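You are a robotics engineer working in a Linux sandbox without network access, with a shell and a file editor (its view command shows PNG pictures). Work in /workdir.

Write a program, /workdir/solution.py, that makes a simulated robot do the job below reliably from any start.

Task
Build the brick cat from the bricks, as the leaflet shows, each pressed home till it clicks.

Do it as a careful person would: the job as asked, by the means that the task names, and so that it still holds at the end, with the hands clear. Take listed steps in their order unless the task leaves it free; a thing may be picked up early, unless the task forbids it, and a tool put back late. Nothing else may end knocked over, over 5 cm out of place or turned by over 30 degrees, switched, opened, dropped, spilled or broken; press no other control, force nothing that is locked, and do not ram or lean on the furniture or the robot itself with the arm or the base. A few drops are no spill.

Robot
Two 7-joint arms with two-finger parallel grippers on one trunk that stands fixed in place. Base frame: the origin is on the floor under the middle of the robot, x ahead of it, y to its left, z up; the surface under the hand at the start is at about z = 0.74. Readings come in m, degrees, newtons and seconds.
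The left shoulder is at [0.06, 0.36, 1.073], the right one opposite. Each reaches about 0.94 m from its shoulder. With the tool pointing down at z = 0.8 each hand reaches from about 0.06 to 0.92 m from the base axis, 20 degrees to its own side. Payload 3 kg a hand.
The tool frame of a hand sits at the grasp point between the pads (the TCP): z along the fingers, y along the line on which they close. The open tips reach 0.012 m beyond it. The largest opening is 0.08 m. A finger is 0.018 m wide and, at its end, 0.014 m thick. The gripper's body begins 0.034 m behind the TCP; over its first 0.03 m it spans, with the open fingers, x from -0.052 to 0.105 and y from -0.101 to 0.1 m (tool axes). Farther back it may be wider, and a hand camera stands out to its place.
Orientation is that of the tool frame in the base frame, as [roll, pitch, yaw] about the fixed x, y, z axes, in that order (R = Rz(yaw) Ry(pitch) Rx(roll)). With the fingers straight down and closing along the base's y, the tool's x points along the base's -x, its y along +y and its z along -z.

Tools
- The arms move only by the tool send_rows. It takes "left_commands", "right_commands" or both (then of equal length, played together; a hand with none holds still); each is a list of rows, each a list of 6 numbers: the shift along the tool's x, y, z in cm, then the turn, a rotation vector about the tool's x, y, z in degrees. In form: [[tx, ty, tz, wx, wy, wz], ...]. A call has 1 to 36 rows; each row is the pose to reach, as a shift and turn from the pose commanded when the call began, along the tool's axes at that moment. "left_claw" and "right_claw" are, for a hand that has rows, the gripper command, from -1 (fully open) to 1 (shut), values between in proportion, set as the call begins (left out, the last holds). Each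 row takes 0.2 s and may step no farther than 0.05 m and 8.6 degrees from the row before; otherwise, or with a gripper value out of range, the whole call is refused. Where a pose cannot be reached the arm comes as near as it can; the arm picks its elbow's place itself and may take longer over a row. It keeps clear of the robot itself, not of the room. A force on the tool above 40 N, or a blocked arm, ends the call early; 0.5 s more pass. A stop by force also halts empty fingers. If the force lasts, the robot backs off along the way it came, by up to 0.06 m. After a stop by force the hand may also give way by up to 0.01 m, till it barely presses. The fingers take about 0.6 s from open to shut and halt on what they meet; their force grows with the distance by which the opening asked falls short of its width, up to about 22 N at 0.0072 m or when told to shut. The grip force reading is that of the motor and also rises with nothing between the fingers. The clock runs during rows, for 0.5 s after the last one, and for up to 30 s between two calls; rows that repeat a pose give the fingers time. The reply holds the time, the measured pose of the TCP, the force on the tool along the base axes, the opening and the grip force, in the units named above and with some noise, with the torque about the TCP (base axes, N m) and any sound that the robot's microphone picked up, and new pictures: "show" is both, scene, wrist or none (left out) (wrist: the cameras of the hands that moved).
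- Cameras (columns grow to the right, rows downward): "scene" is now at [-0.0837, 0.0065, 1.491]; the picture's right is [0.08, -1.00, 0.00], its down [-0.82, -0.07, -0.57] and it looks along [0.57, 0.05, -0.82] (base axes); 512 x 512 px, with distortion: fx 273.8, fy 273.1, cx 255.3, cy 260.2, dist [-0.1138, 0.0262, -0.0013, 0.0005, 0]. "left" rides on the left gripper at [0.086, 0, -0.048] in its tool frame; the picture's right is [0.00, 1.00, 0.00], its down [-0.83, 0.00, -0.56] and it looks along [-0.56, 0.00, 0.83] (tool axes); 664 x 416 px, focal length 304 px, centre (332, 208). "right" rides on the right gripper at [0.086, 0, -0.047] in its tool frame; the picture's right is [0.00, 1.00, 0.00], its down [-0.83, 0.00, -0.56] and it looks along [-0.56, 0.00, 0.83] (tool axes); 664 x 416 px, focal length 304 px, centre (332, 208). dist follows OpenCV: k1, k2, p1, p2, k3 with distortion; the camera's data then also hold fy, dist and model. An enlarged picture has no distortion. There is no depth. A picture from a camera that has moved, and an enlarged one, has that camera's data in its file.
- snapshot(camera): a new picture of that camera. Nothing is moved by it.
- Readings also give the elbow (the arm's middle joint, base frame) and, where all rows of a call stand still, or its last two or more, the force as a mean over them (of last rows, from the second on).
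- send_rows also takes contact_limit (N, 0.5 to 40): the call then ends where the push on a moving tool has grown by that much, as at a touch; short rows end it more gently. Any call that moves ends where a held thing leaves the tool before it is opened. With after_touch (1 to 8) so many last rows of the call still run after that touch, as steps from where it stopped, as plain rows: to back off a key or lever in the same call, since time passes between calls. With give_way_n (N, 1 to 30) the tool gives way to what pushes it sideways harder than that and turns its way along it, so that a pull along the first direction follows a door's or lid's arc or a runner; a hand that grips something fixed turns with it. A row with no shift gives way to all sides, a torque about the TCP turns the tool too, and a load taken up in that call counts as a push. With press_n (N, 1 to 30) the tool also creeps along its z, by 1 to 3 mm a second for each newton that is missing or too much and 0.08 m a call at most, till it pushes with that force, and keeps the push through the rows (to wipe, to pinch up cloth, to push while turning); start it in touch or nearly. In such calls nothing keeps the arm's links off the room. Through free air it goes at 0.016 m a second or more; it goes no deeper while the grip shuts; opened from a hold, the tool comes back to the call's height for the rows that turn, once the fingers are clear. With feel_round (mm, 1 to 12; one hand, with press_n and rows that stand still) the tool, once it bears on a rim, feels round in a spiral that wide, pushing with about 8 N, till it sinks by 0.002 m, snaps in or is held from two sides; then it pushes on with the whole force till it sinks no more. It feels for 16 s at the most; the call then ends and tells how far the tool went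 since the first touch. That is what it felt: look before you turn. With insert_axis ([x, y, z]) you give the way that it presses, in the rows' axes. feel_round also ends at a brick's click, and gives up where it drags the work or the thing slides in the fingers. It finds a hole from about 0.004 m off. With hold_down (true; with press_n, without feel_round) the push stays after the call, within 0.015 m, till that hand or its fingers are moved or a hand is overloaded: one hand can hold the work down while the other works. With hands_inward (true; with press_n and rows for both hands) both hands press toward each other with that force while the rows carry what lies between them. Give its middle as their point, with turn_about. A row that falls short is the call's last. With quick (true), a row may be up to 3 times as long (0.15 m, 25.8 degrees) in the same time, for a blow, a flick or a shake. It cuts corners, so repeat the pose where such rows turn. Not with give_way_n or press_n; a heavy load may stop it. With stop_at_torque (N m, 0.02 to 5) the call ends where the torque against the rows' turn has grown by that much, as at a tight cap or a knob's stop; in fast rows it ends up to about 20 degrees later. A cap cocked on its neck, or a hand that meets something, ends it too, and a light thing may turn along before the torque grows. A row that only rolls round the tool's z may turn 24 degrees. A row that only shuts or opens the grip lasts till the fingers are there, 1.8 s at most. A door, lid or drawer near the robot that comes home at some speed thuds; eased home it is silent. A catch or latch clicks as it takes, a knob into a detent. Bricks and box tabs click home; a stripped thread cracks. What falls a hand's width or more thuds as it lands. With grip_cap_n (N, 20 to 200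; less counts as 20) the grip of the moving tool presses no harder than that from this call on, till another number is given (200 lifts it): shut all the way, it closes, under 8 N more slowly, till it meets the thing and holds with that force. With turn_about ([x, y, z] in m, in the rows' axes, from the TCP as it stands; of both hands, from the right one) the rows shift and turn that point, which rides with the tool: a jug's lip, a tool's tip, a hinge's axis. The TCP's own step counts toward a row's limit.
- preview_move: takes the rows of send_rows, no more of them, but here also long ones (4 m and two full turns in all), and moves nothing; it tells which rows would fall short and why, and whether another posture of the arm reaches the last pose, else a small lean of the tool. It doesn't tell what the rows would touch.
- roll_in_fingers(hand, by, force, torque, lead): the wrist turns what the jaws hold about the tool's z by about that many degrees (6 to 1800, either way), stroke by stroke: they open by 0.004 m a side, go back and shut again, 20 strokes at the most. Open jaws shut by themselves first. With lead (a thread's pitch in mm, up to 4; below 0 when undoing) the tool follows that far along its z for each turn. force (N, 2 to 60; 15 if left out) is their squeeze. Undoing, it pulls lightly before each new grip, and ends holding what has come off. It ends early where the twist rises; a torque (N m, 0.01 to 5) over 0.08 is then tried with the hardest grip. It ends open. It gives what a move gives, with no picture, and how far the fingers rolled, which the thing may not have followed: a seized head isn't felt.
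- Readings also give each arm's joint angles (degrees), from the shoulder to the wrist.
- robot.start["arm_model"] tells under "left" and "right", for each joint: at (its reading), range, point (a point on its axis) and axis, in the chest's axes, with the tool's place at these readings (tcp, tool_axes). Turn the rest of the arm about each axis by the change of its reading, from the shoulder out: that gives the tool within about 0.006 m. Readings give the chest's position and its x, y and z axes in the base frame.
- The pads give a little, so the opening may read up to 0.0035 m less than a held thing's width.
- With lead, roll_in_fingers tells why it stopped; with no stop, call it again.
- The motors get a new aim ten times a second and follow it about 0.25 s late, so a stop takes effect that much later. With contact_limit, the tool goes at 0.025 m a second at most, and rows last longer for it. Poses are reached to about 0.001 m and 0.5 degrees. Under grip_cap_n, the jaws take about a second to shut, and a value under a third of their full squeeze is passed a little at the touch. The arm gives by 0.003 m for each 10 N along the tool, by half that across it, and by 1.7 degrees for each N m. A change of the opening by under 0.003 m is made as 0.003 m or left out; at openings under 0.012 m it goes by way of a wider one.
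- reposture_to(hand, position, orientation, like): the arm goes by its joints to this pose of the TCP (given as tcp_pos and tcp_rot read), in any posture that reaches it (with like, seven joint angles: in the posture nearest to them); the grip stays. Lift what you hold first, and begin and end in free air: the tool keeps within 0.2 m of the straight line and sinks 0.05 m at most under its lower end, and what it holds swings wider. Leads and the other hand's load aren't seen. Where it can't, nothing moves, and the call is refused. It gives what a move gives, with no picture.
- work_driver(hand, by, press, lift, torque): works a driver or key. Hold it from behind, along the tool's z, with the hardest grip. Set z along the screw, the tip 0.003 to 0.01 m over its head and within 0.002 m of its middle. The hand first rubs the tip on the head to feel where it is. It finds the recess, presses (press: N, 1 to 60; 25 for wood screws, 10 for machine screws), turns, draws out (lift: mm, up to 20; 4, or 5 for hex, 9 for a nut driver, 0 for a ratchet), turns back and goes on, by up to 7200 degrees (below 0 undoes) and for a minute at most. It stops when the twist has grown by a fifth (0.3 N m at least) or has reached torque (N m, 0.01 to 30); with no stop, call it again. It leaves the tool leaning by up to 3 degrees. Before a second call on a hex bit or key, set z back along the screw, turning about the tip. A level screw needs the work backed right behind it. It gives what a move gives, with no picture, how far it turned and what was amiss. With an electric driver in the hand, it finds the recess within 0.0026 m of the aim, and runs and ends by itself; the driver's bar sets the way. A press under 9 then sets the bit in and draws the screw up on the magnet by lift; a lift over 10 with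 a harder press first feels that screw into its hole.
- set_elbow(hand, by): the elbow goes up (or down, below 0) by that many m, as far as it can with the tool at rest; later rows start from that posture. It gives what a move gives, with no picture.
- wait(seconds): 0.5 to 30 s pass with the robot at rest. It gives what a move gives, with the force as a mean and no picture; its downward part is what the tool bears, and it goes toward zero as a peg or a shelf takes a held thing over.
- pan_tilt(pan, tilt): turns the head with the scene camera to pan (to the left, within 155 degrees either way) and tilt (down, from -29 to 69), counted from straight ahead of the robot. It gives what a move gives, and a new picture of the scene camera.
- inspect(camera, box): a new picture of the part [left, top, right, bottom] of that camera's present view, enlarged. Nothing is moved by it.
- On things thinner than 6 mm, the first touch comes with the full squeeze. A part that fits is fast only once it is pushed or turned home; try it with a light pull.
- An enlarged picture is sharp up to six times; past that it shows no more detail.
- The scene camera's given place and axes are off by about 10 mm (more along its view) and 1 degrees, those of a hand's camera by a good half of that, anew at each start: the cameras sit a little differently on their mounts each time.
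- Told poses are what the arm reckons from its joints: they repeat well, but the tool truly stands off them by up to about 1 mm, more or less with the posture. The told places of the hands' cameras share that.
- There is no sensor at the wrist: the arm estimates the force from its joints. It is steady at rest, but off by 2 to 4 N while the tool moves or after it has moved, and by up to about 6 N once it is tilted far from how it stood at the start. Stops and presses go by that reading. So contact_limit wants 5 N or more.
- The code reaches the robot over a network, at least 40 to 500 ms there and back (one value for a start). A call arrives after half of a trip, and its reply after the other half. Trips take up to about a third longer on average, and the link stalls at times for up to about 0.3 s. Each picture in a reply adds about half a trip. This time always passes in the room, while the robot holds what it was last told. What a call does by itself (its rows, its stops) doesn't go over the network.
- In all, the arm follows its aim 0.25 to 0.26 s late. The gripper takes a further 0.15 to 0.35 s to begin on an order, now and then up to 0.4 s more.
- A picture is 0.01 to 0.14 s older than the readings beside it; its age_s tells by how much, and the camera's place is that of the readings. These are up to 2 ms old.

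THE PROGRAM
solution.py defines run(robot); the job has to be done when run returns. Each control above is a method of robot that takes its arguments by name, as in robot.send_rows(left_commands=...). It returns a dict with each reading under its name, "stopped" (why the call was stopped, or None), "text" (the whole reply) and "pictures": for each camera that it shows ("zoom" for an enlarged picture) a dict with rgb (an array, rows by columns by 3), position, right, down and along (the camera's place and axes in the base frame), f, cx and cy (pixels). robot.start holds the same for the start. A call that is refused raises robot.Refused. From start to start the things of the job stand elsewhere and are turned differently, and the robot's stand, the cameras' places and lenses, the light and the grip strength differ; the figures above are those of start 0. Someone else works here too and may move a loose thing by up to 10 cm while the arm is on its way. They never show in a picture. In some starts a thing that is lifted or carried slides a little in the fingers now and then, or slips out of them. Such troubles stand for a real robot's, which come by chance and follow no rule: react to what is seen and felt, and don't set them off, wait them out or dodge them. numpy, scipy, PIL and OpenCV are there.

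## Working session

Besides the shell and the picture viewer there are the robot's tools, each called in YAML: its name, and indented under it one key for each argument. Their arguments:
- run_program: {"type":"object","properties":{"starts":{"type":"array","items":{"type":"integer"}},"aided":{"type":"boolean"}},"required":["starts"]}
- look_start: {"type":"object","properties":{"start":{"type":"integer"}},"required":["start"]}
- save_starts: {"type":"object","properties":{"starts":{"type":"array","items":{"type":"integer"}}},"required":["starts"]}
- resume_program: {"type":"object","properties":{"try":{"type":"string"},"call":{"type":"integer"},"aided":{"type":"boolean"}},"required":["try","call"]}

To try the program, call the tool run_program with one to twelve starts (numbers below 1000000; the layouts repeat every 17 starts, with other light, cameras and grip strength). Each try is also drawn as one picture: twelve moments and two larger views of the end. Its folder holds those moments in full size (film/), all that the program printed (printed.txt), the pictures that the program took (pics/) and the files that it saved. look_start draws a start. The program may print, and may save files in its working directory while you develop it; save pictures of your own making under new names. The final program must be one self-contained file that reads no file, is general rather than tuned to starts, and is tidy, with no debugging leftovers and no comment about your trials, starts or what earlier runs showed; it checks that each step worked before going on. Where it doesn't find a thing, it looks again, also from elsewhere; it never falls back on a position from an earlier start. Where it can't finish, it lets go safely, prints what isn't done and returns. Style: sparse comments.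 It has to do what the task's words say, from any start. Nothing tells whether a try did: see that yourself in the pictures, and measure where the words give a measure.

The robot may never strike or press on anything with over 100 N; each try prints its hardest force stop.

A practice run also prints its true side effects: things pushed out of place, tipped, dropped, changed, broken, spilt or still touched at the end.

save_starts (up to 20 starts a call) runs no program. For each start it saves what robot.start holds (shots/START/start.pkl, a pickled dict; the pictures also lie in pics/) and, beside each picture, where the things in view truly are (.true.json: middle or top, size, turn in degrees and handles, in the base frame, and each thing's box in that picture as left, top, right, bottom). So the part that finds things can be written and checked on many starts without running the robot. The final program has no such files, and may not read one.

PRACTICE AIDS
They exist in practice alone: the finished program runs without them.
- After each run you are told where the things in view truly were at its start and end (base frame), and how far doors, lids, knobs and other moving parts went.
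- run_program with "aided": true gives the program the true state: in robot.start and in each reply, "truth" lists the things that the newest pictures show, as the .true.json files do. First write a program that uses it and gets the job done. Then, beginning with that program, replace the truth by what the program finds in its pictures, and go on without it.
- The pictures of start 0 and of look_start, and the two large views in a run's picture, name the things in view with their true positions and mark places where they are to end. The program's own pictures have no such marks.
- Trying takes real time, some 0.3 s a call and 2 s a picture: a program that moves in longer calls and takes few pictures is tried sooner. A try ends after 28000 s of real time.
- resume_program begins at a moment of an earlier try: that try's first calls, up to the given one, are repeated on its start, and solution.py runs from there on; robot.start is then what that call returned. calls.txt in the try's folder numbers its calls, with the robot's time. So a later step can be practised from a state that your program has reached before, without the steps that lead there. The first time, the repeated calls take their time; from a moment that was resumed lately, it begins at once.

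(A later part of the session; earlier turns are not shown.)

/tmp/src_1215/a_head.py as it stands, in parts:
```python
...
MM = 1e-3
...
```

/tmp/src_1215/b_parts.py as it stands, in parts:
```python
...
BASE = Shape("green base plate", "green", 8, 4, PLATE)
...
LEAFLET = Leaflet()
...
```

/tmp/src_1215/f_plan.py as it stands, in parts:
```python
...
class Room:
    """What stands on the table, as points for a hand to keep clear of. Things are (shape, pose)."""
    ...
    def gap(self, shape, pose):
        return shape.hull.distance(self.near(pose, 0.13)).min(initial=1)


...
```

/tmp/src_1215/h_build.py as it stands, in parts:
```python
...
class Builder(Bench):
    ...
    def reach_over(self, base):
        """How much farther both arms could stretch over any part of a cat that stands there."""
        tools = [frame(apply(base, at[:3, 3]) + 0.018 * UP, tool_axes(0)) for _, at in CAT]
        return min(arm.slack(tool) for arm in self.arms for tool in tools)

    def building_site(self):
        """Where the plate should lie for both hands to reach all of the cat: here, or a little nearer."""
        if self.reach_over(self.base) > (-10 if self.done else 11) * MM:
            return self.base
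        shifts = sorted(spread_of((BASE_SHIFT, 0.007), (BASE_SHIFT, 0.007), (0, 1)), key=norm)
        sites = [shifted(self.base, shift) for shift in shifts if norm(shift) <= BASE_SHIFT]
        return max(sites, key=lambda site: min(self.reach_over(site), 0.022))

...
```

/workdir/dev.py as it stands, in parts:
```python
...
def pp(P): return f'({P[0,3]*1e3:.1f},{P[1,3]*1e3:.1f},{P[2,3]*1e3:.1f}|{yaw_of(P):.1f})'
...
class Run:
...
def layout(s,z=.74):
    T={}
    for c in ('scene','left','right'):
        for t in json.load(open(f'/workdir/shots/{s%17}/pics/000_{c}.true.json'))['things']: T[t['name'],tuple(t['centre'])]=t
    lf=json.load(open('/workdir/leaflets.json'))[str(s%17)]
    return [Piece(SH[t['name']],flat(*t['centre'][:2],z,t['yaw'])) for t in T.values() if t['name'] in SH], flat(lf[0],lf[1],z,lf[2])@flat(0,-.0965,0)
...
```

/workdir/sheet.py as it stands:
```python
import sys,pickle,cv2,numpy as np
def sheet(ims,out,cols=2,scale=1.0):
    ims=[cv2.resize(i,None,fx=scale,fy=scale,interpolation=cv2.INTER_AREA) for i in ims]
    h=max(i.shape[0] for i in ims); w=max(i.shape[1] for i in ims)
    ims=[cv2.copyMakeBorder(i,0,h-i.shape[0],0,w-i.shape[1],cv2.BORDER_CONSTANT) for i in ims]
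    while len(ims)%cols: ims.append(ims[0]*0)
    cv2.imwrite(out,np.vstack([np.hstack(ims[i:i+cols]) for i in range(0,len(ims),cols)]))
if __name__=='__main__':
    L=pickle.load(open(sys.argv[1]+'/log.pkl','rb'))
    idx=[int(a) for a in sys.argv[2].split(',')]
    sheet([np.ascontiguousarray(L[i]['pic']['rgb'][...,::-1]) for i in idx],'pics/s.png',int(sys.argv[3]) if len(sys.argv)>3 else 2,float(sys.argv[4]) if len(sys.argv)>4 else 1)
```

```bash
cd /workdir && cat src/g_table.py; cat t23.py; cat mk.sh; cat ed.py; ls
```

```text
# ---------------------------------------------------------------- keeping track of the table

TABLE_HEIGHT = 0.74
OVERVIEWS = [(0.55, 0.12, 1.04), (0.55, 0.24, 1.08), (0.5, 0.14, 1.0)]
# Lookouts are camera places with the tool's heading and lean; y and heading are mirrored for the right hand.
LOOKOUTS = [(0.59, 0.17, 1.0, 0, -14), (0.69, 0.2, 1.0, 0, -8), (0.66, 0.04, 0.96, 0, -8),
            (0.6, 0.33, 0.96, 0, -12), (0.72, 0.3, 0.94, 0, 0), (0.54, 0.06, 0.96, 0, -14),
            (0.68, 0.24, 0.98, -70, -10), (0.66, 0.06, 1.0, 60, -10)]
STANCES = [(0, -20), (70, 0), (-70, 0), (-135, -5), (135, -5), (0, 10)]
CALIBRATION_VIEWS = [(40, 0, 0.17), (-25, 20, 0.2), (-90, 0, 0.15), (-140, 0, 0.17)]


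def fit_mount(cameras, plates, table, table_sigma):
    """The camera's offset from its told mount that makes all views of the plate agree."""
    rough = cameras[0] @ plates[0]

    def plate(x):
        return flat(*rough[:2, 3] + x[6:8] * MM, table + x[8] * MM, yaw_of(rough) + x[9])

    def misfits(x):
        gaps = [inverse(plate(x)) @ camera @ nudge(x[:6]) @ seen for camera, seen in zip(cameras, plates)]
        return np.r_[np.ravel([np.r_[gap[:3, 3] / MM / 0.4, turn_of(gap) / 0.15] for gap in gaps]),
                     x[:3] / 10, x[3:6], x[8] / table_sigma]

    result = least_squares(misfits, np.zeros(10))
    return nudge(result.x[:6]), plate(result.x), np.abs(result.fun).max()


class Bench:
    """The table as far as it is known, and the arms' ways over it."""

    def __init__(self, robot):
        self.arms = [Arm(robot, name) for name in SIDE]
        self.table = TABLE_HEIGHT
        self.base = self.leaflet = None
        self.calibrated = False
        self.done = 0
        self.loose = []

    def cat(self, steps=None):
        return alone(BASE) + CAT[:self.done if steps is None else steps]

    def fixtures(self, base=None, steps=None):
        base = self.base if base is None else base
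        built = [(shape, base @ at) for shape, at in self.cat(steps)] if base is not None else []
        return built + [(LEAFLET, self.leaflet)] * (self.leaflet is not None)

    def lying(self, but=None):
        return [(piece.shape, piece.pose) for piece in self.loose if piece is not but]

    def things(self, but=None):
        return [thing for slot, thing in enumerate(self.fixtures()) if not but or slot != but.slot] + self.lying(but)

    def room(self, but=None):
        return Room(self.table, self.things(but))

    def travel(self, arm, goal, opening=None):
        """Takes a hand and its load to the goal by the lowest clear way; the other hand makes room first."""
        for other in self.arms:
            if other is not arm or arm.wound:
                self.go_home(other)
        self.cross(arm, goal, opening)

    def go_home(self, arm):
        if norm(arm.tool[:3, 3] - arm.home[:3, 3]) > 0.02:
            self.cross(arm, arm.home)
        if arm.wound:
            arm.unwind()

    def cross(self, arm, goal, opening=None):
        room, width = self.room(), max(opening or 0, arm.opening)
        ends = [arm.tool, goal]
        least = min(0, *map(arm.slack, ends)) - 3 * MM
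        for rise, back in sorted(itertools.product(np.arange(0, 0.2, 0.015), (0, 0.06)), key=sum):
            height = min(max(end[2, 3] for end in ends), self.table + 0.2) + rise
            high = [raised(end, max(0, height - end[2, 3])) for end in ends]
            if back:
                high[1:1] = [shifted(end, (-back, 0, 0)) for end in high]
            poses = [high[0]] + [pose for leg in itertools.pairwise(high) for pose in arm.between(*leg, 0.015, 6)]
            if all(arm.slack(pose) > least and room.clearance(pose, width, arm.held) > 8 * MM for pose in poses):
                legs = itertools.pairwise([arm.tool, *high, goal])
                way = [end for start, end in legs if not np.allclose(start, end)]
                arm.go(*way or [goal], step=0.03 if arm.held else 0.04, opening=opening)
                return
        raise Trouble("there is no clear way for the hand")

    def lookouts(self, count=None):
        """Takes the hands to their lookouts in turn, the two main ones of each first."""
        turns = [(arm, lookout) for part in (LOOKOUTS[:2], LOOKOUTS[2:count]) for arm in self.arms for lookout in part]
        for arm, (x, y, z, heading, lean) in turns:
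            pose = arm.facing(np.array([x, y * arm.side, z]), heading * arm.side, lean, 0)
            if arm.slack(pose) > 0 and self.room().clearance(pose, FULL_OPENING) > 0.015:
                self.travel(arm, pose, FULL_OPENING)
                yield arm, arm.look()

    def look_round(self, place):
        """Takes a hand to look at a place from each side that it can get to."""
        room, arms = self.room(), sorted(self.arms, key=lambda arm: -arm.side * place[1])
        for heading, lean in STANCES:
            for arm, distance in itertools.product(arms, (0.18, 0.21, 0.24, 0.27, 0.3)):
                pose = arm.facing(place, heading, lean, distance)
                if arm.slack(pose) > 0.01 and room.clearance(pose, FULL_OPENING) > 0.045:
                    self.travel(arm, pose, FULL_OPENING)
                    yield arm, arm.look()
                    break

    def overview(self):
        """Finds the leaflet with both cameras, from elsewhere too if it does not show well. Returns their views."""
        seen = []
        for x, y, z in OVERVIEWS:
            for arm in self.arms:
                self.travel(arm, arm.facing(np.array([x, y * arm.side, z]), 0, 0, 0), FULL_OPENING)
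                seen.append((arm, arm.look()))
            self.leaflet, score = find_leaflet([view for _, view in seen], self.table)
            if score > 0.1:
                break
        return seen

    def get_bearings(self):
        """Finds the leaflet and the base plate roughly, then measures how the cameras really sit."""
        seen = self.overview()
        for _, view in itertools.chain(seen, self.lookouts()):
            if (pose := find_base(view, self.cat(), self.table, deep=18)) is not None:
                self.base = flat(*pose[:2, 3], self.table, yaw_of(pose))
                break
        else:
            raise Trouble("the base plate is not to be seen")
        for arm, table_sigma in zip(self.arms[::-1], (4, 1)):
            self.calibrate(arm, table_sigma)
        for arm, view in seen:
            view.camera = view.tool @ arm.mount
        self.leaflet, _ = find_leaflet([view for _, view in seen], self.table)
        self.calibrated = True

    def calibrate(self, arm, table_sigma):
        for attempt in range(3):
            found = []
            for heading, lean, distance in CALIBRATION_VIEWS:
                for nearer in np.arange(0.01, 0.1, 0.015):
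                    aim = self.base[:3, 3] - nearer * rotation((0, 0, arm.bearing(self.base[:3, 3])))[:, 0]
                    pose = arm.facing(aim, (heading + 10 * attempt) * arm.side, lean, distance)
                    if arm.slack(pose) > 15 * MM and self.room().clearance(pose, FULL_OPENING) > 0.025:
                        break
                else:
                    continue
                self.travel(arm, pose)
                view = arm.look()
                if (plate := find_base(view, self.cat(), self.table, deep=18, last=self.base)) is not None:
                    plate, score = refine([view], self.cat(), plate, (), (5, 5, 5, 2, 2, 2))
                    self.base = flat(*plate[:2, 3], self.table, yaw_of(plate))
                    found.append((score, view.camera, inverse(view.camera) @ plate))
            good = [pair for score, *pair in found if score > 0.65 * max(other[0] for other in found)]
            if len(good) > 2:
                offset, plate, misfit = fit_mount(*zip(*good), self.table, table_sigma)
                if misfit < 4:
                    arm.mount, self.base, self.table = arm.mount @ offset, plate, plate[2, 3]
                    return
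        raise Trouble(f"the {arm.name} camera's views of the base plate do not agree")

    def wanted(self):
        return [shape for shape, _ in CAT[self.done:]]

    def missing(self):
        return [shape for shape in set(self.wanted())
                if sum(piece.shape is shape for piece in self.loose) < self.wanted().count(shape)]

    def take_stock(self, arm, view, region=WORK_AREA):
        """Brings the list of loose parts up to date with a view; what is new is checked on an enlarged picture."""
        def is_new(piece):
            return not any(piece.matches(other) for other in self.loose)

        fixtures, shapes = self.fixtures(), [shape for shape in LOOSE_SHAPES if shape in self.wanted()]
        in_view = [piece for piece in self.loose if within(region, piece.pose) and in_full_view(view, piece, fixtures)]
        for piece in in_view:
            piece.pose, score, _ = settle(view, alone(piece.shape), piece.pose, self.things(piece))
            if score < 0.27:
                self.loose.remove(piece)
            elif piece.shape in TWINS.values():
                piece.tone += brownness(view, piece.shape, piece.pose)
                piece.shape = TWINS[piece.tone > 0]
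        for piece in find_pieces(view, shapes, self.table, region, fixtures, self.loose):
            if in_full_view(view, piece, fixtures) and is_new(piece):
                reach = piece.shape.size[:2].max() / 2 + 0.025
                close = arm.zoom(view, piece.place + spread_of((reach, reach), (reach, reach), (0, 1)) + 0.01 * UP)
                around = [(middle - reach, middle + reach) for middle in piece.place[:2]]
                for found in find_pieces(close, shapes, self.table, around, fixtures, [piece] + self.loose):
                    if found.overlaps(piece) and found.score > 0.45 and is_new(found):
                        found.tone = brownness(close, found.shape, found.pose)
                        self.loose = [other for other in self.loose if not other.overlaps(found)] + [found]

    def find_dropped(self, shape, views):
        """Looks closely at what has the colour of a missing part, which may lie any way up or on the cat."""
        for place in unexplained_places(views, shape, self.things(), self.table):
            around = place + (0.5 * norm(shape.size) + 0.025) * spread_of(*[(1, 1)] * 3) / 1.4
            close = [arm.zoom(view, around) for arm, view in self.look_round(place)]
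            if piece := find_fallen(close, shape, place, self.fixtures(), self.lying(), self.table):
                self.loose = [other for other in self.loose if not other.overlaps(piece)] + [piece]
                return

    def survey(self):
        """Looks over the table until every part that is still wanted has been seen, first where one was lost."""
        views = []
        for arm in self.arms:
            lost, arm.lost = arm.lost, None
            if lost and lost.shape in self.missing():
                views += [view for _, view in self.look_round(np.r_[lost.place[:2], self.table + 0.02])]
                self.find_dropped(lost.shape, views)
        if self.missing():
            for arm, view in itertools.chain(self.lookouts(), self.look_round(self.base[:3, 3])):
                views.append(view)
                self.take_stock(arm, view)
                if not self.missing():
                    return
            for shape in self.missing():
                self.find_dropped(shape, views)
# virtual execution of prepare() on random displaced / fallen parts
from dev import *
r0=Run('025_start311')
class R:
    start=r0.calls[0][2]
    def snapshot(s,camera): return {'pictures':{camera:r0.calls[1 if camera=='left' else 2][2]['pictures'][camera]}}
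def rest(shape,P):
    pl=shape.hull.planes; com=shape.middle; down=-P[2,:3]
    t=np.where(pl[:,:3]@down>1e-6,-(pl[:,:3]@com+pl[:,3])/np.maximum(pl[:,:3]@down,1e-6),9); n=pl[t.argmin(),:3]
    if not shape.sloped: n=np.eye(3)[np.abs(n).argmax()]*np.sign(n[np.abs(n).argmax()])
    A=Rotation.align_vectors([-UP],[P[:3,:3]@n])[0].as_matrix()@P[:3,:3]; m=apply(P,com); Q=frame(m-A@com,A); Q[2,3]=.74+depth([shape.hull],A); return Q
class V(Builder):
    def pick(s,arm,piece,grip,lift=0):
        arm.held=Piece(piece.shape,squared(piece.shape,inverse(grip.closed)),slot=piece.slot); s.loose=[q for q in s.loose if q is not piece]
    def set_down(s,arm,tool):
        P=rest(arm.held.shape,tool@arm.held.pose); s.loose.append(Piece(arm.held.shape,P)); s.acts.append('C' if P[2,2]>.99 else 'T'); s.last=s.loose[-1]; arm.held=None
    def drag(s,arm,piece,grip,goal): piece.pose=goal; s.acts.append('D')
    def lose(s,arm,piece): pass
    def watch_held(s,arm): s.acts.append('R')
    def survey(s): pass
    def shift_cat(s,sites):
        slots=[0]+[k+1 for k in range(s.done)[::-1] if len(studs_under(k))>2]
        for site,slot in itertools.product(sites,slots):
            sh,at=s.cat()[slot]; h=Piece(sh,s.base@at,slot=slot)
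            if plan_move(s.arms,h,[site@at],s.room(h),slanted=not s.done): s.base=site; s.acts.append('S'); return True
        s.acts.append('s'); return False
mode=sys.argv[1]
for seed in range(int(sys.argv[2]),int(sys.argv[3])):
    rng=np.random.default_rng(seed); b=V(R()); b.acts=[]; pieces,b.leaflet=layout(seed%17); base=[p for p in pieces if p.shape is BASE][0]; b.base=base.pose; b.loose=[p for p in pieces if p is not base]; t=time.time()
    try:
        if mode=='far':
            for _ in range(2999):
                p=b.loose[rng.integers(13)]; a=rng.uniform(0,7); P=flat(*p.place[:2]+rng.uniform(.05,.1)*np.array([np.cos(a),np.sin(a)]),.74,yaw_of(p.pose)+rng.normal(0,12))
                rr=min(norm(P[:2,3]-a.shoulder[:2]) for a in b.arms)
                if b.room(p).gap(p.shape,P)>.008 and .89<rr and LEAFLET.hull.distance(apply(inverse(b.leaflet),P[:3,3]+.01*UP))>0 and P[0,3]>.55: break
            p.pose=P; tag=f'r {rr:.3f} {pp(P)}'
        else:
            b.prepare(); b.done=int(rng.integers(0,13))
            for k in range(b.done): b.loose.remove(b.next_piece(CAT[k][0],b.loose))
            p=b.next_piece(CAT[b.done][0],b.loose); b.acts=[]
            for _ in range(999):
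                A=Rotation.random(random_state=rng).as_matrix() if rng.random()<.7 else rotation((0,0,rng.uniform(0,360)))
                P=rest(p.shape,frame(b.base[:3,3]+np.r_[rng.normal(0,.06,2),0],A))
                if b.room(p).gap(p.shape,P)>.001 and not Piece(p.shape,P).overlaps(Piece(BASE,b.base),0) and P[0,3]>.53: break
            p.pose=P; tag=f'done {b.done} rel {(apply(inverse(b.base),apply(P,p.shape.middle))/MM).round()} up {P[2,:3].round(1)}'
        b.prepare(); res='ok' if not b.in_the_way(b.base) else 'STUCK'
    except Trouble as e: res='FAIL '+str(e)
    print(seed,p.shape.name,tag,''.join(b.acts),res,f'{time.time()-t:.0f}s',flush=True)
cd /workdir; cat src/*.py exp/tail.py exp/watch.py exp/${1:-full}.py ${2:+exp/$2.py} > solution.py
def sub(f,*pairs):
    f='/workdir/src/'+f+'.py' if '.' not in f else f
    s=open(f).read()
    for a,b in zip(pairs[::2],pairs[1::2]):
        assert s.count(a)==1,(f,a,s.count(a)); s=s.replace(a,b)
    open(f,'w').write(s)
def cut(f,a,b,new):
    f='/workdir/src/'+f+'.py' if '.' not in f else f
    s=open(f).read(); assert s.count(a)==1,(a,s.count(a)); i=s.index(a); j=s.index(b,i) if b else len(s)
    open(f,'w').write(s[:i]+new+s[j:])
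colstat.py
cont.sh
dev.py
ed.py
exp
fake.py
leaflets.json
lg.sh
lib.py
mk.sh
mosaic.py
pics
ps.py
runs
sheet.py
shots
solution.py
src
start0
t1.py
t10.py
t11.py
t12.py
t13.py
t14.py
t15.py
t16.py
t17.py
t18.py
t19.py
t2.py
t20.py
t21.py
t22.py
t23.py
t24.py
t25.py
t26.py
t27.py
t28.py
t29.py
t3.py
t30.py
t31.py
t4.py
t5.py
t6.py
t7.py
t8.py
t9.py
tab.py
tp.py
```

```bash
cd /workdir && cat dev.py && sed -n 1,186p src/b_parts.py && ls runs | tail -15 && ls runs/034_start510 | head
```

```text
import pickle,glob,sys,time,json,os
exec(''.join(open(f).read() for f in sorted(glob.glob('/workdir/src/*.py'))))
from sheet import sheet
np.set_printoptions(precision=2,suppress=True,linewidth=170)
def pp(P): return f'({P[0,3]*1e3:.1f},{P[1,3]*1e3:.1f},{P[2,3]*1e3:.1f}|{yaw_of(P):.1f})'
SN={s.name:s for s in LOOSE_SHAPES+[BASE]}
def draw(view,items,k=1,gain=1.0):
    im=cv2.resize(np.clip(view.rgb[...,::-1]*gain,0,255).astype(np.uint8),None,fx=k,fy=k,interpolation=cv2.INTER_CUBIC)
    for j,(s,pose) in enumerate(items):
        for u,v in view.project(apply(pose,s.points)): cv2.circle(im,(int(((u+.5)*k-.5)*16),int(((v+.5)*k-.5)*16)),12,[(255,0,255),(0,255,255),(255,255,0)][j%3],-1,cv2.LINE_AA,4)
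    return im
def wire(im,view,solids,at,col=(0,255,0)):
    for s in solids:
        for a,b in s.edges(): cv2.line(im,*[tuple(int(q) for q in view.project(apply(at,z))) for z in (a,b)],col)
class Run:
    def __init__(s,name):
        s.dir=glob.glob(f'/workdir/runs/{name}')[0]; d=pickle.load(open(s.dir+'/log.pkl','rb')); s.calls,s.states=d['calls'],d['states']; s.first=min(s.calls)
    def state(s,n=1e9): return s.states[max([k for k in s.states if k<=n] or [min(s.states)])]
    def reading(s,n):
        while 'left_tcp_pos' not in s.calls[n][2]: n-=1
        return s.calls[n][2]
    def tool(s,n,h): r=s.reading(n); return frame(r[h+'_tcp_pos'],Rotation.from_euler('xyz',r[h+'_tcp_rot'],degrees=True).as_matrix())
    def picture(s,n):
        (k,p),=s.calls[n][2]['pictures'].items(); fs=sorted(glob.glob(s.dir+'/pics/*.png'),key=lambda f:int(os.path.basename(f).split('_')[0])); f=fs[s.pics().index(n)-len(s.pics())]; assert k in os.path.basename(f)
        return dict(p,rgb=cv2.imread(f)[...,::-1])
    def view(s,n,nominal=False):
        h=s.calls[n][1]['camera']; p=s.picture(n); T=s.tool(n,h)
        return View(p,T,inverse(T)@told_camera(p) if nominal or not s.states else s.state(n)['mounts'][list(SIDE).index(h)],s.reading(n)[h+'_opening'])
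    def pics(s,kind=None): return [n for n,c in s.calls.items() if c[0] in ((kind,) if kind else ('snapshot','inspect'))]
SH={'green base plate':BASE,'white two-by-two brick':WHITE_2X2,'white one-by-two brick':WHITE_1X2,'orange two-by-six brick':ORANGE_2X6,'orange two-by-four brick':ORANGE_2X4,'orange two-by-three brick':ORANGE_2X3,'red two-by-two building plate':RED_PLATE,'brown one-by-two brick':BROWN_1X2,'brown one-by-two sloped brick':BROWN_SLOPE,'pink one-by-two building tile':PINK_TILE}
def layout(s,z=.74):
    T={}
    for c in ('scene','left','right'):
        for t in json.load(open(f'/workdir/shots/{s%17}/pics/000_{c}.true.json'))['things']: T[t['name'],tuple(t['centre'])]=t
    lf=json.load(open('/workdir/leaflets.json'))[str(s%17)]
    return [Piece(SH[t['name']],flat(*t['centre'][:2],z,t['yaw'])) for t in T.values() if t['name'] in SH], flat(lf[0],lf[1],z,lf[2])@flat(0,-.0965,0)
def overlay(v,base,done,held,size=(900,564)):
    im=cv2.resize(np.clip(v.rgb[...,::-1]*(110/max(v.rgb.mean(),60)),0,255).astype(np.uint8),size,interpolation=cv2.INTER_CUBIC); k=size[0]/v.size[0]
    hp=[(SN[held[0]],v.tool@held[1])] if held else []
    for body,pose,bl,col in [(alone(BASE)+CAT[:done],base,hp,(255,0,255))]+[(alone(s),p,[],(0,255,255)) for s,p in hp]:
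        for u,w in v.project(apply(pose,Sighting(v,body,pose,bl).points)): cv2.circle(im,(int(((u+.5)*k-.5)*16),int(((w+.5)*k-.5)*16)),14,col,-1,cv2.LINE_AA,4)
    return im
def builder_at(name,n):
    g={}; exec(open('/workdir/exp/tail.py').read().split('STATES = {}')[0],globals())
    r=Run(name)
    class R:
        start=r.calls[0][2]
        def snapshot(s,camera): return {'pictures':{camera:r.calls[1 if camera=='left' else 2][2]['pictures'][camera]}}
    b=Builder(R()); restore(b,r.state(n))
    for a in b.arms: a.tool=r.tool(n,a.name); a.opening=r.reading(n)[a.name+'_opening']
    return r,b


# ---------------------------------------------------------------- parts and leaflet

PITCH, BRICK, PLATE = 16 * MM, 19.2 * MM, 6.4 * MM
PLAY = 0.25 * MM
STUD_HEIGHT, STUD_RADIUS, STUD_BORE = 4.2 * MM, 4.6 * MM, 2.9 * MM
SLOPE_LIP, WALL = 7 * MM, 3 * MM
TUBE_RADII, PIN_RADII = (6.6 * MM, 4.6 * MM), (3.2 * MM,)


class Solid:
    """A convex body, given by its corners."""

    def __init__(self, corners):
        self.corners = np.array(corners, float)
        planes = ConvexHull(self.corners).equations
        self.planes = planes[np.unique(planes.round(5) + 0.0, axis=0, return_index=True)[1]]

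    def distance(self, points):
        """At most the distance of each point from the body; below zero inside it."""
        return (points @ self.planes[:, :3].T + self.planes[:, 3]).max(axis=-1)

    def hides(self, points, eye, margin=-0.2 * MM):
        height = points @ self.planes[:, :3].T + self.planes[:, 3] - margin
        rate = (eye - points) @ self.planes[:, :3].T
        crossing = -height / np.where(np.abs(rate) < 1e-12, 1e-12, rate)
        enter = np.where(rate < -1e-12, crossing, 0).max(axis=1)
        leave = np.where(rate >= -1e-12, crossing, 1).min(axis=1)
        return enter < leave

    def edges(self):
        on = np.abs(self.corners @ self.planes[:, :3].T + self.planes[:, 3]) < 1e-6
        return [(self.corners[i], self.corners[j])
                for i, j in itertools.combinations(range(len(on)), 2) if (on[i] & on[j]).sum() >= 2]


def box(xs, ys, zs):
    return Solid(list(itertools.product(xs, ys, zs)))


def cells(length, width):
    return np.array(list(itertools.product(*(np.arange(count) - (count - 1) / 2 for count in (length, width)))))


def outline(edges, centres=(), z=0.0, radii=(), spacing=1.6 * MM):
    """Points on straight edges and on level circles, with the edges' directions."""
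    points, ways = [], []
    for a, b in edges:
        count = max(2, round(norm(b - a) / spacing))
        points.append(a + np.outer((np.arange(count) + 0.5) / count, b - a))
        ways.append(np.tile((b - a) / norm(b - a), (count, 1)))
    angle = (np.arange(15) + 0.5) * 2 * np.pi / 15
    out = np.c_[np.cos(angle), np.sin(angle), 0 * angle]
    for radius, centre in itertools.product(radii, centres):
        points.append(np.r_[centre, z] + radius * out)
        ways.append(np.cross(UP, out))
    return np.vstack(points), np.vstack(ways)


class Shape:
    """A kind of part. Its frame lies in the middle of its underside, x along its length."""

    def __init__(self, name, colour, length, width, height, studs=True, sloped=False):
        self.name, self.colour, self.height, self.sloped = name, colour, height, sloped
        self.mould = (length, width, height, sloped)
        self.size = np.array([length * PITCH - 2 * PLAY, width * PITCH - 2 * PLAY, height])
        self.period = 360 if sloped else 90 if length == width else 180
        x, y = self.size[:2] / 2
        top = [(-x, height), (0, height), (x, SLOPE_LIP)] if sloped else [(-x, height), (x, height)]
        self.solid = Solid([(a, b, c) for a, c in top + [(-x, 0), (x, 0)] for b in (-y, y)])
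        self.studs = PITCH * cells(length, width)[:0 if not studs else 1 if sloped else None]
        self.top = height + STUD_HEIGHT * studs
        self.hull = Solid(np.vstack([self.solid.corners] + [
            box(a + STUD_RADIUS * np.array([-1, 1]), b + STUD_RADIUS * np.array([-1, 1]), [height, self.top]).corners
            for a, b in self.studs]))
        self.points, self.ways = outline(self.solid.edges(), self.studs, self.top, (STUD_RADIUS, STUD_BORE))
        rim = [np.array([i * (x - WALL), j * (y - WALL), 0]) for i, j in ((1, 1), (-1, 1), (-1, -1), (1, -1), (1, 1))]
        tubes = PITCH * cells(length - 1, max(width - 1, 1))
        self.underside = outline(itertools.pairwise(rim), tubes, 0, TUBE_RADII if width > 1 else PIN_RADII)
        self.middle = np.array([0, 0, self.top / 2])
        self.skin = np.vstack([self.solid.corners, self.points[::2]])
        grid = itertools.product(*(np.arange(-a + 4 * MM, a, 7.8 * MM) for a in (x, y)), (3 * MM, height - 3 * MM))
        self.inner = np.array([point for point in grid if self.solid.distance(np.array(point)) < -2 * MM])

    def edges_for(self, eye):
        """Edge points and their directions, with the underside and the studs' profiles where the eye sees them."""
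        edges = [(self.points, self.ways)] + [self.underside] * bool(eye[2] < 0)
        if abs(eye[2]) < 0.4 * norm(eye[:2]) and len(self.studs):
            near = (STUD_RADIUS + 0.35 * MM) * np.r_[eye[:2], 0] / norm(eye[:2])
            side, rise = np.cross(UP, near), STUD_HEIGHT * UP
            lines = [(side, side + rise), (-side, rise - side), (near + rise - 0.6 * side, near + rise + 0.6 * side)]
            edges.append(outline((np.r_[stud, self.height] + line for stud in self.studs for line in lines)))
        return map(np.vstack, zip(*edges))

    def hides(self, points, eye):
        hidden = self.solid.hides(points, eye)
        if len(self.studs):
            ray = eye - points
            rise = np.where(np.abs(ray[:, 2]) < 1e-9, 1e-9, ray[:, 2])
            ends = (np.array([[self.height], [self.top - 0.1 * MM]]) - points[:, 2]) / rise
            first, last = np.clip(np.sort(ends, axis=0), 0, 1)[:, :, None]
            offset = self.studs - points[:, None, :2]
            level = ray[:, None, :2]
            nearest = np.clip((offset * level).sum(2) / ((level ** 2).sum(2) + 1e-12), first, last)
            miss = np.linalg.norm(offset - nearest[:, :, None] * level, axis=2)
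            hidden |= ((miss < STUD_RADIUS + 0.3 * MM) & (last > first)).any(axis=1)
        return hidden


BASE = Shape("green base plate", "green", 8, 4, PLATE)
WHITE_2X2 = Shape("white 2x2 brick", "white", 2, 2, BRICK)
WHITE_1X2 = Shape("white 1x2 brick", "white", 2, 1, BRICK)
ORANGE_2X6 = Shape("orange 2x6 brick", "orange", 6, 2, BRICK)
ORANGE_2X4 = Shape("orange 2x4 brick", "orange", 4, 2, BRICK)
ORANGE_2X3 = Shape("orange 2x3 brick", "orange", 3, 2, BRICK)
RED_PLATE = Shape("red 2x2 plate", "red", 2, 2, PLATE)
BROWN_1X2 = Shape("brown 1x2 brick", "brown", 2, 1, BRICK)
BROWN_SLOPE = Shape("brown sloped brick", "brown", 2, 1, BRICK, sloped=True)
PINK_TILE = Shape("pink tile", "pink", 2, 1, PLATE, studs=False)

LOOSE_SHAPES = [WHITE_2X2, WHITE_1X2, ORANGE_2X6, ORANGE_2X4, ORANGE_2X3, RED_PLATE, BROWN_1X2, BROWN_SLOPE, PINK_TILE]
TWINS = {False: WHITE_1X2, True: BROWN_1X2}

# The leaflet's steps: studs toward the nose and sideways from the plate's middle, height in plates, turn.
CAT = [(shape, flat(ahead * PITCH, aside * PITCH, level * PLATE, turn)) for shape, ahead, aside, level, turn in (
    (WHITE_2X2, 2, 0, 1, 0), (WHITE_2X2, -2, 0, 1, 0),
    (ORANGE_2X6, 0, 0, 4, 0),
    (ORANGE_2X4, -1, 0, 7, 0), (WHITE_2X2, 2, 0, 7, 0),
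    (RED_PLATE, 2, 0, 10, 0),
    (BROWN_1X2, -2.5, 0, 10, 90),
    (ORANGE_2X3, 2.5, 0, 11, 0), (WHITE_1X2, -2.5, 0, 13, 90),
    (ORANGE_2X4, 2, 0, 14, 90),
    (PINK_TILE, 3.5, 0, 14, 90),
    (BROWN_SLOPE, 2, 1.5, 17, 0), (BROWN_SLOPE, 2, -1.5, 17, 0))]

LEAFLET_WIDTH, LEAFLET_DEPTH, LEAFLET_HEIGHT = 0.42, 0.193, 0.265


class Leaflet:
    """The folded card. Its printed face leans back from y = 0 and shows a grid of pictures."""

    def __init__(self):
        half, ridge = LEAFLET_WIDTH / 2, np.array([0, LEAFLET_DEPTH / 2, LEAFLET_HEIGHT])
        self.hull = Solid([(x, y, z) for x in (-half, half) for _, y, z in (0 * ridge, ridge, (0, LEAFLET_DEPTH, 0))])
        self.hides = self.hull.hides

        def at(across, up):
            return np.array([across * half, 0, 0]) + up * ridge
        lines = [(at(a, 0), at(a, 1)) for a in (-1, 1)] + [(at(-1, u), at(1, u)) for u in (0, 1)]
        lines += [(at(a, 0.03), at(a, 0.89)) for a in (-0.48, 0, 0.48)]
        lines += [(at(-0.96, u), at(0.96, u)) for u in (0.03, 0.325, 0.61, 0.895)]
        self.points, self.ways = outline(lines, spacing=6 * MM)
        self.skin = np.array([at(a, u) for a in np.linspace(-1, 1, 61) for u in np.linspace(0, 1, 41)])
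        self.skin[:, 1] -= 5 * MM
        self.inner, self.colour = self.hull.corners, None

    def edges_for(self, _eye):
        return self.points, self.ways


LEAFLET = Leaflet()

TIP, FINGER_WIDTH = 12 * MM, 18 * MM
HAND = [Solid([(x * side, y, z) for side in (-1, 1) for y in (-0.102, 0.102)
               for x, z in ((0.025, -0.034), (0.033, -0.1))]),
        box((-0.052, 0), (-0.02, 0.02), (-0.1, -0.036)),
        box((0, 0.105), (-0.024, 0.024), (-0.1, -0.034)),
        box((-0.07, 0.07), (-0.102, 0.102), (-0.3, -0.1))]


@functools.cache
def _finger_solids(opening, grow):
    solids = []
    for side in (-1, 1):
        def level(z, half, inner, outer):
            return [(x * (half + grow) * MM, side * (opening / 2 + y) * MM, z * MM)
                    for x in (-1, 1) for y in (inner, outer + grow)]
        solids.append(Solid(level(TIP / MM + grow, 9, 0, 14) + level(-7, 9, 0, 17)))
        solids.append(Solid(level(-6, 9.5, 4, 18) + level(-34, 11, 6, 30)))
    return solids


def finger_solids(opening, grow=0.0):
    """Pads and shanks of both fingers in the tool frame, grown on all but their gripping side."""
    return _finger_solids(round(opening / MM), grow / MM)
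032_start426
033_start426
034_start501
034_start502
034_start503
034_start504
034_start505
034_start506
034_start507
034_start508
034_start509
034_start510
034_start511
034_start512
fake0
calls.txt
film
film.png
pics
printed.txt
solution.py
```

```bash
cd /workdir && cat runs/034_start510/printed.txt | head -40; cat > t32.py <<'EOF'
from dev import *
r0=Run('025_start311')
class R:
    start=r0.calls[0][2]
    def snapshot(s,camera): return {'pictures':{camera:r0.calls[1 if camera=='left' else 2][2]['pictures'][camera]}}
for k in range(17):
    b=Builder(R()); pieces,b.leaflet=layout(k); base=[p for p in pieces if p.shape is BASE][0]; b.base=base.pose
    t=time.time(); s=b.building_site()
    print(k,pp(b.base),round(b.reach_over(b.base)/MM),pp(s),round(b.reach_over(s)/MM),pp(b.leaflet),round(Room(.74,[(LEAFLET,b.leaflet)]).gap(BASE,b.base),3),round(time.time()-t,1))
EOF
python t32.py
```

```text
With 0 of 13 parts on: the white 2x2 brick cannot be taken as it lies.
With 0 of 13 parts on: the white 2x2 brick cannot be taken as it lies.
With 0 of 13 parts on: the white 2x2 brick cannot be taken as it lies.
With 0 of 13 parts on: the white 2x2 brick cannot be taken as it lies.
With 0 of 13 parts on: the white 2x2 brick cannot be taken as it lies.
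With 0 of 13 parts on: the white 2x2 brick cannot be taken as it lies.
With 0 of 13 parts on: the white 2x2 brick cannot be taken as it lies.
With 0 of 13 parts on: the white 2x2 brick cannot be taken as it lies.
Not done: still to be put on are white 2x2 brick, white 2x2 brick, orange 2x6 brick, orange 2x4 brick, white 2x2 brick, red 2x2 plate, brown 1x2 brick, orange 2x3 brick, white 1x2 brick, orange 2x4 brick, pink tile, brown sloped brick, brown sloped brick.
0 (742.0,12.0,740.0|-93.0) -1 (714.0,12.0,740.0|-93.0) 22 (944.6,5.7,740.0|-81.5) 1.0 0.2
1 (692.0,-29.0,740.0|-107.0) 26 (692.0,-29.0,740.0|-107.0) 26 (871.7,33.1,740.0|-99.0) 1.0 0.0
2 (689.0,2.0,740.0|-98.0) 42 (689.0,2.0,740.0|-98.0) 42 (961.5,-0.0,740.0|-90.0) 1.0 0.0
3 (670.0,-34.0,740.0|-108.0) 42 (670.0,-34.0,740.0|-108.0) 42 (884.4,-102.3,740.0|-76.0) 1.0 0.0
4 (715.0,-29.0,740.0|-99.0) 4 (701.0,-15.0,740.0|-99.0) 23 (875.5,-0.0,740.0|-90.0) 1.0 0.2
5 (701.0,-32.0,740.0|-108.0) 17 (701.0,-32.0,740.0|-108.0) 17 (909.5,-0.0,740.0|-90.0) 1.0 0.0
6 (692.0,5.0,740.0|-124.0) 33 (692.0,5.0,740.0|-124.0) 33 (893.5,-0.0,740.0|-90.0) 1.0 0.0
7 (745.0,-17.0,740.0|-109.0) -11 (710.0,-10.0,740.0|-109.0) 22 (899.7,-95.2,740.0|-73.0) 0.041 0.2
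8 (755.0,-2.0,740.0|-83.0) -22 (720.0,19.0,740.0|-83.0) 18 (934.7,127.3,740.0|-86.0) 1.0 0.2
9 (703.0,-17.0,740.0|-75.0) 14 (703.0,-17.0,740.0|-75.0) 14 (925.7,40.3,740.0|-86.0) 1.0 0.0
10 (689.0,-39.0,740.0|-97.0) 19 (689.0,-39.0,740.0|-97.0) 19 (901.5,-0.0,740.0|-90.0) 1.0 0.0
11 (686.0,-6.0,740.0|-78.0) 36 (686.0,-6.0,740.0|-78.0) 36 (988.6,-115.9,740.0|-93.0) 1.0 0.0
12 (695.0,-45.0,740.0|-52.0) -6 (674.0,-24.0,740.0|-52.0) 23 (834.5,-0.0,740.0|-90.0) 1.0 0.2
13 (704.0,38.0,740.0|-89.0) 19 (704.0,38.0,740.0|-89.0) 19 (836.9,-80.4,740.0|-85.0) 0.081 0.0
14 (735.0,-32.0,740.0|-88.0) -18 (700.0,-11.0,740.0|-88.0) 23 (924.2,15.8,740.0|-97.0) 1.0 0.2
15 (711.0,38.0,740.0|-98.0) 9 (697.0,31.0,740.0|-98.0) 24 (913.2,-12.4,740.0|-106.0) 1.0 0.2
16 (732.0,-23.0,740.0|-112.0) -2 (711.0,-9.0,740.0|-112.0) 23 (954.2,15.6,740.0|-106.0) 1.0 0.2
```

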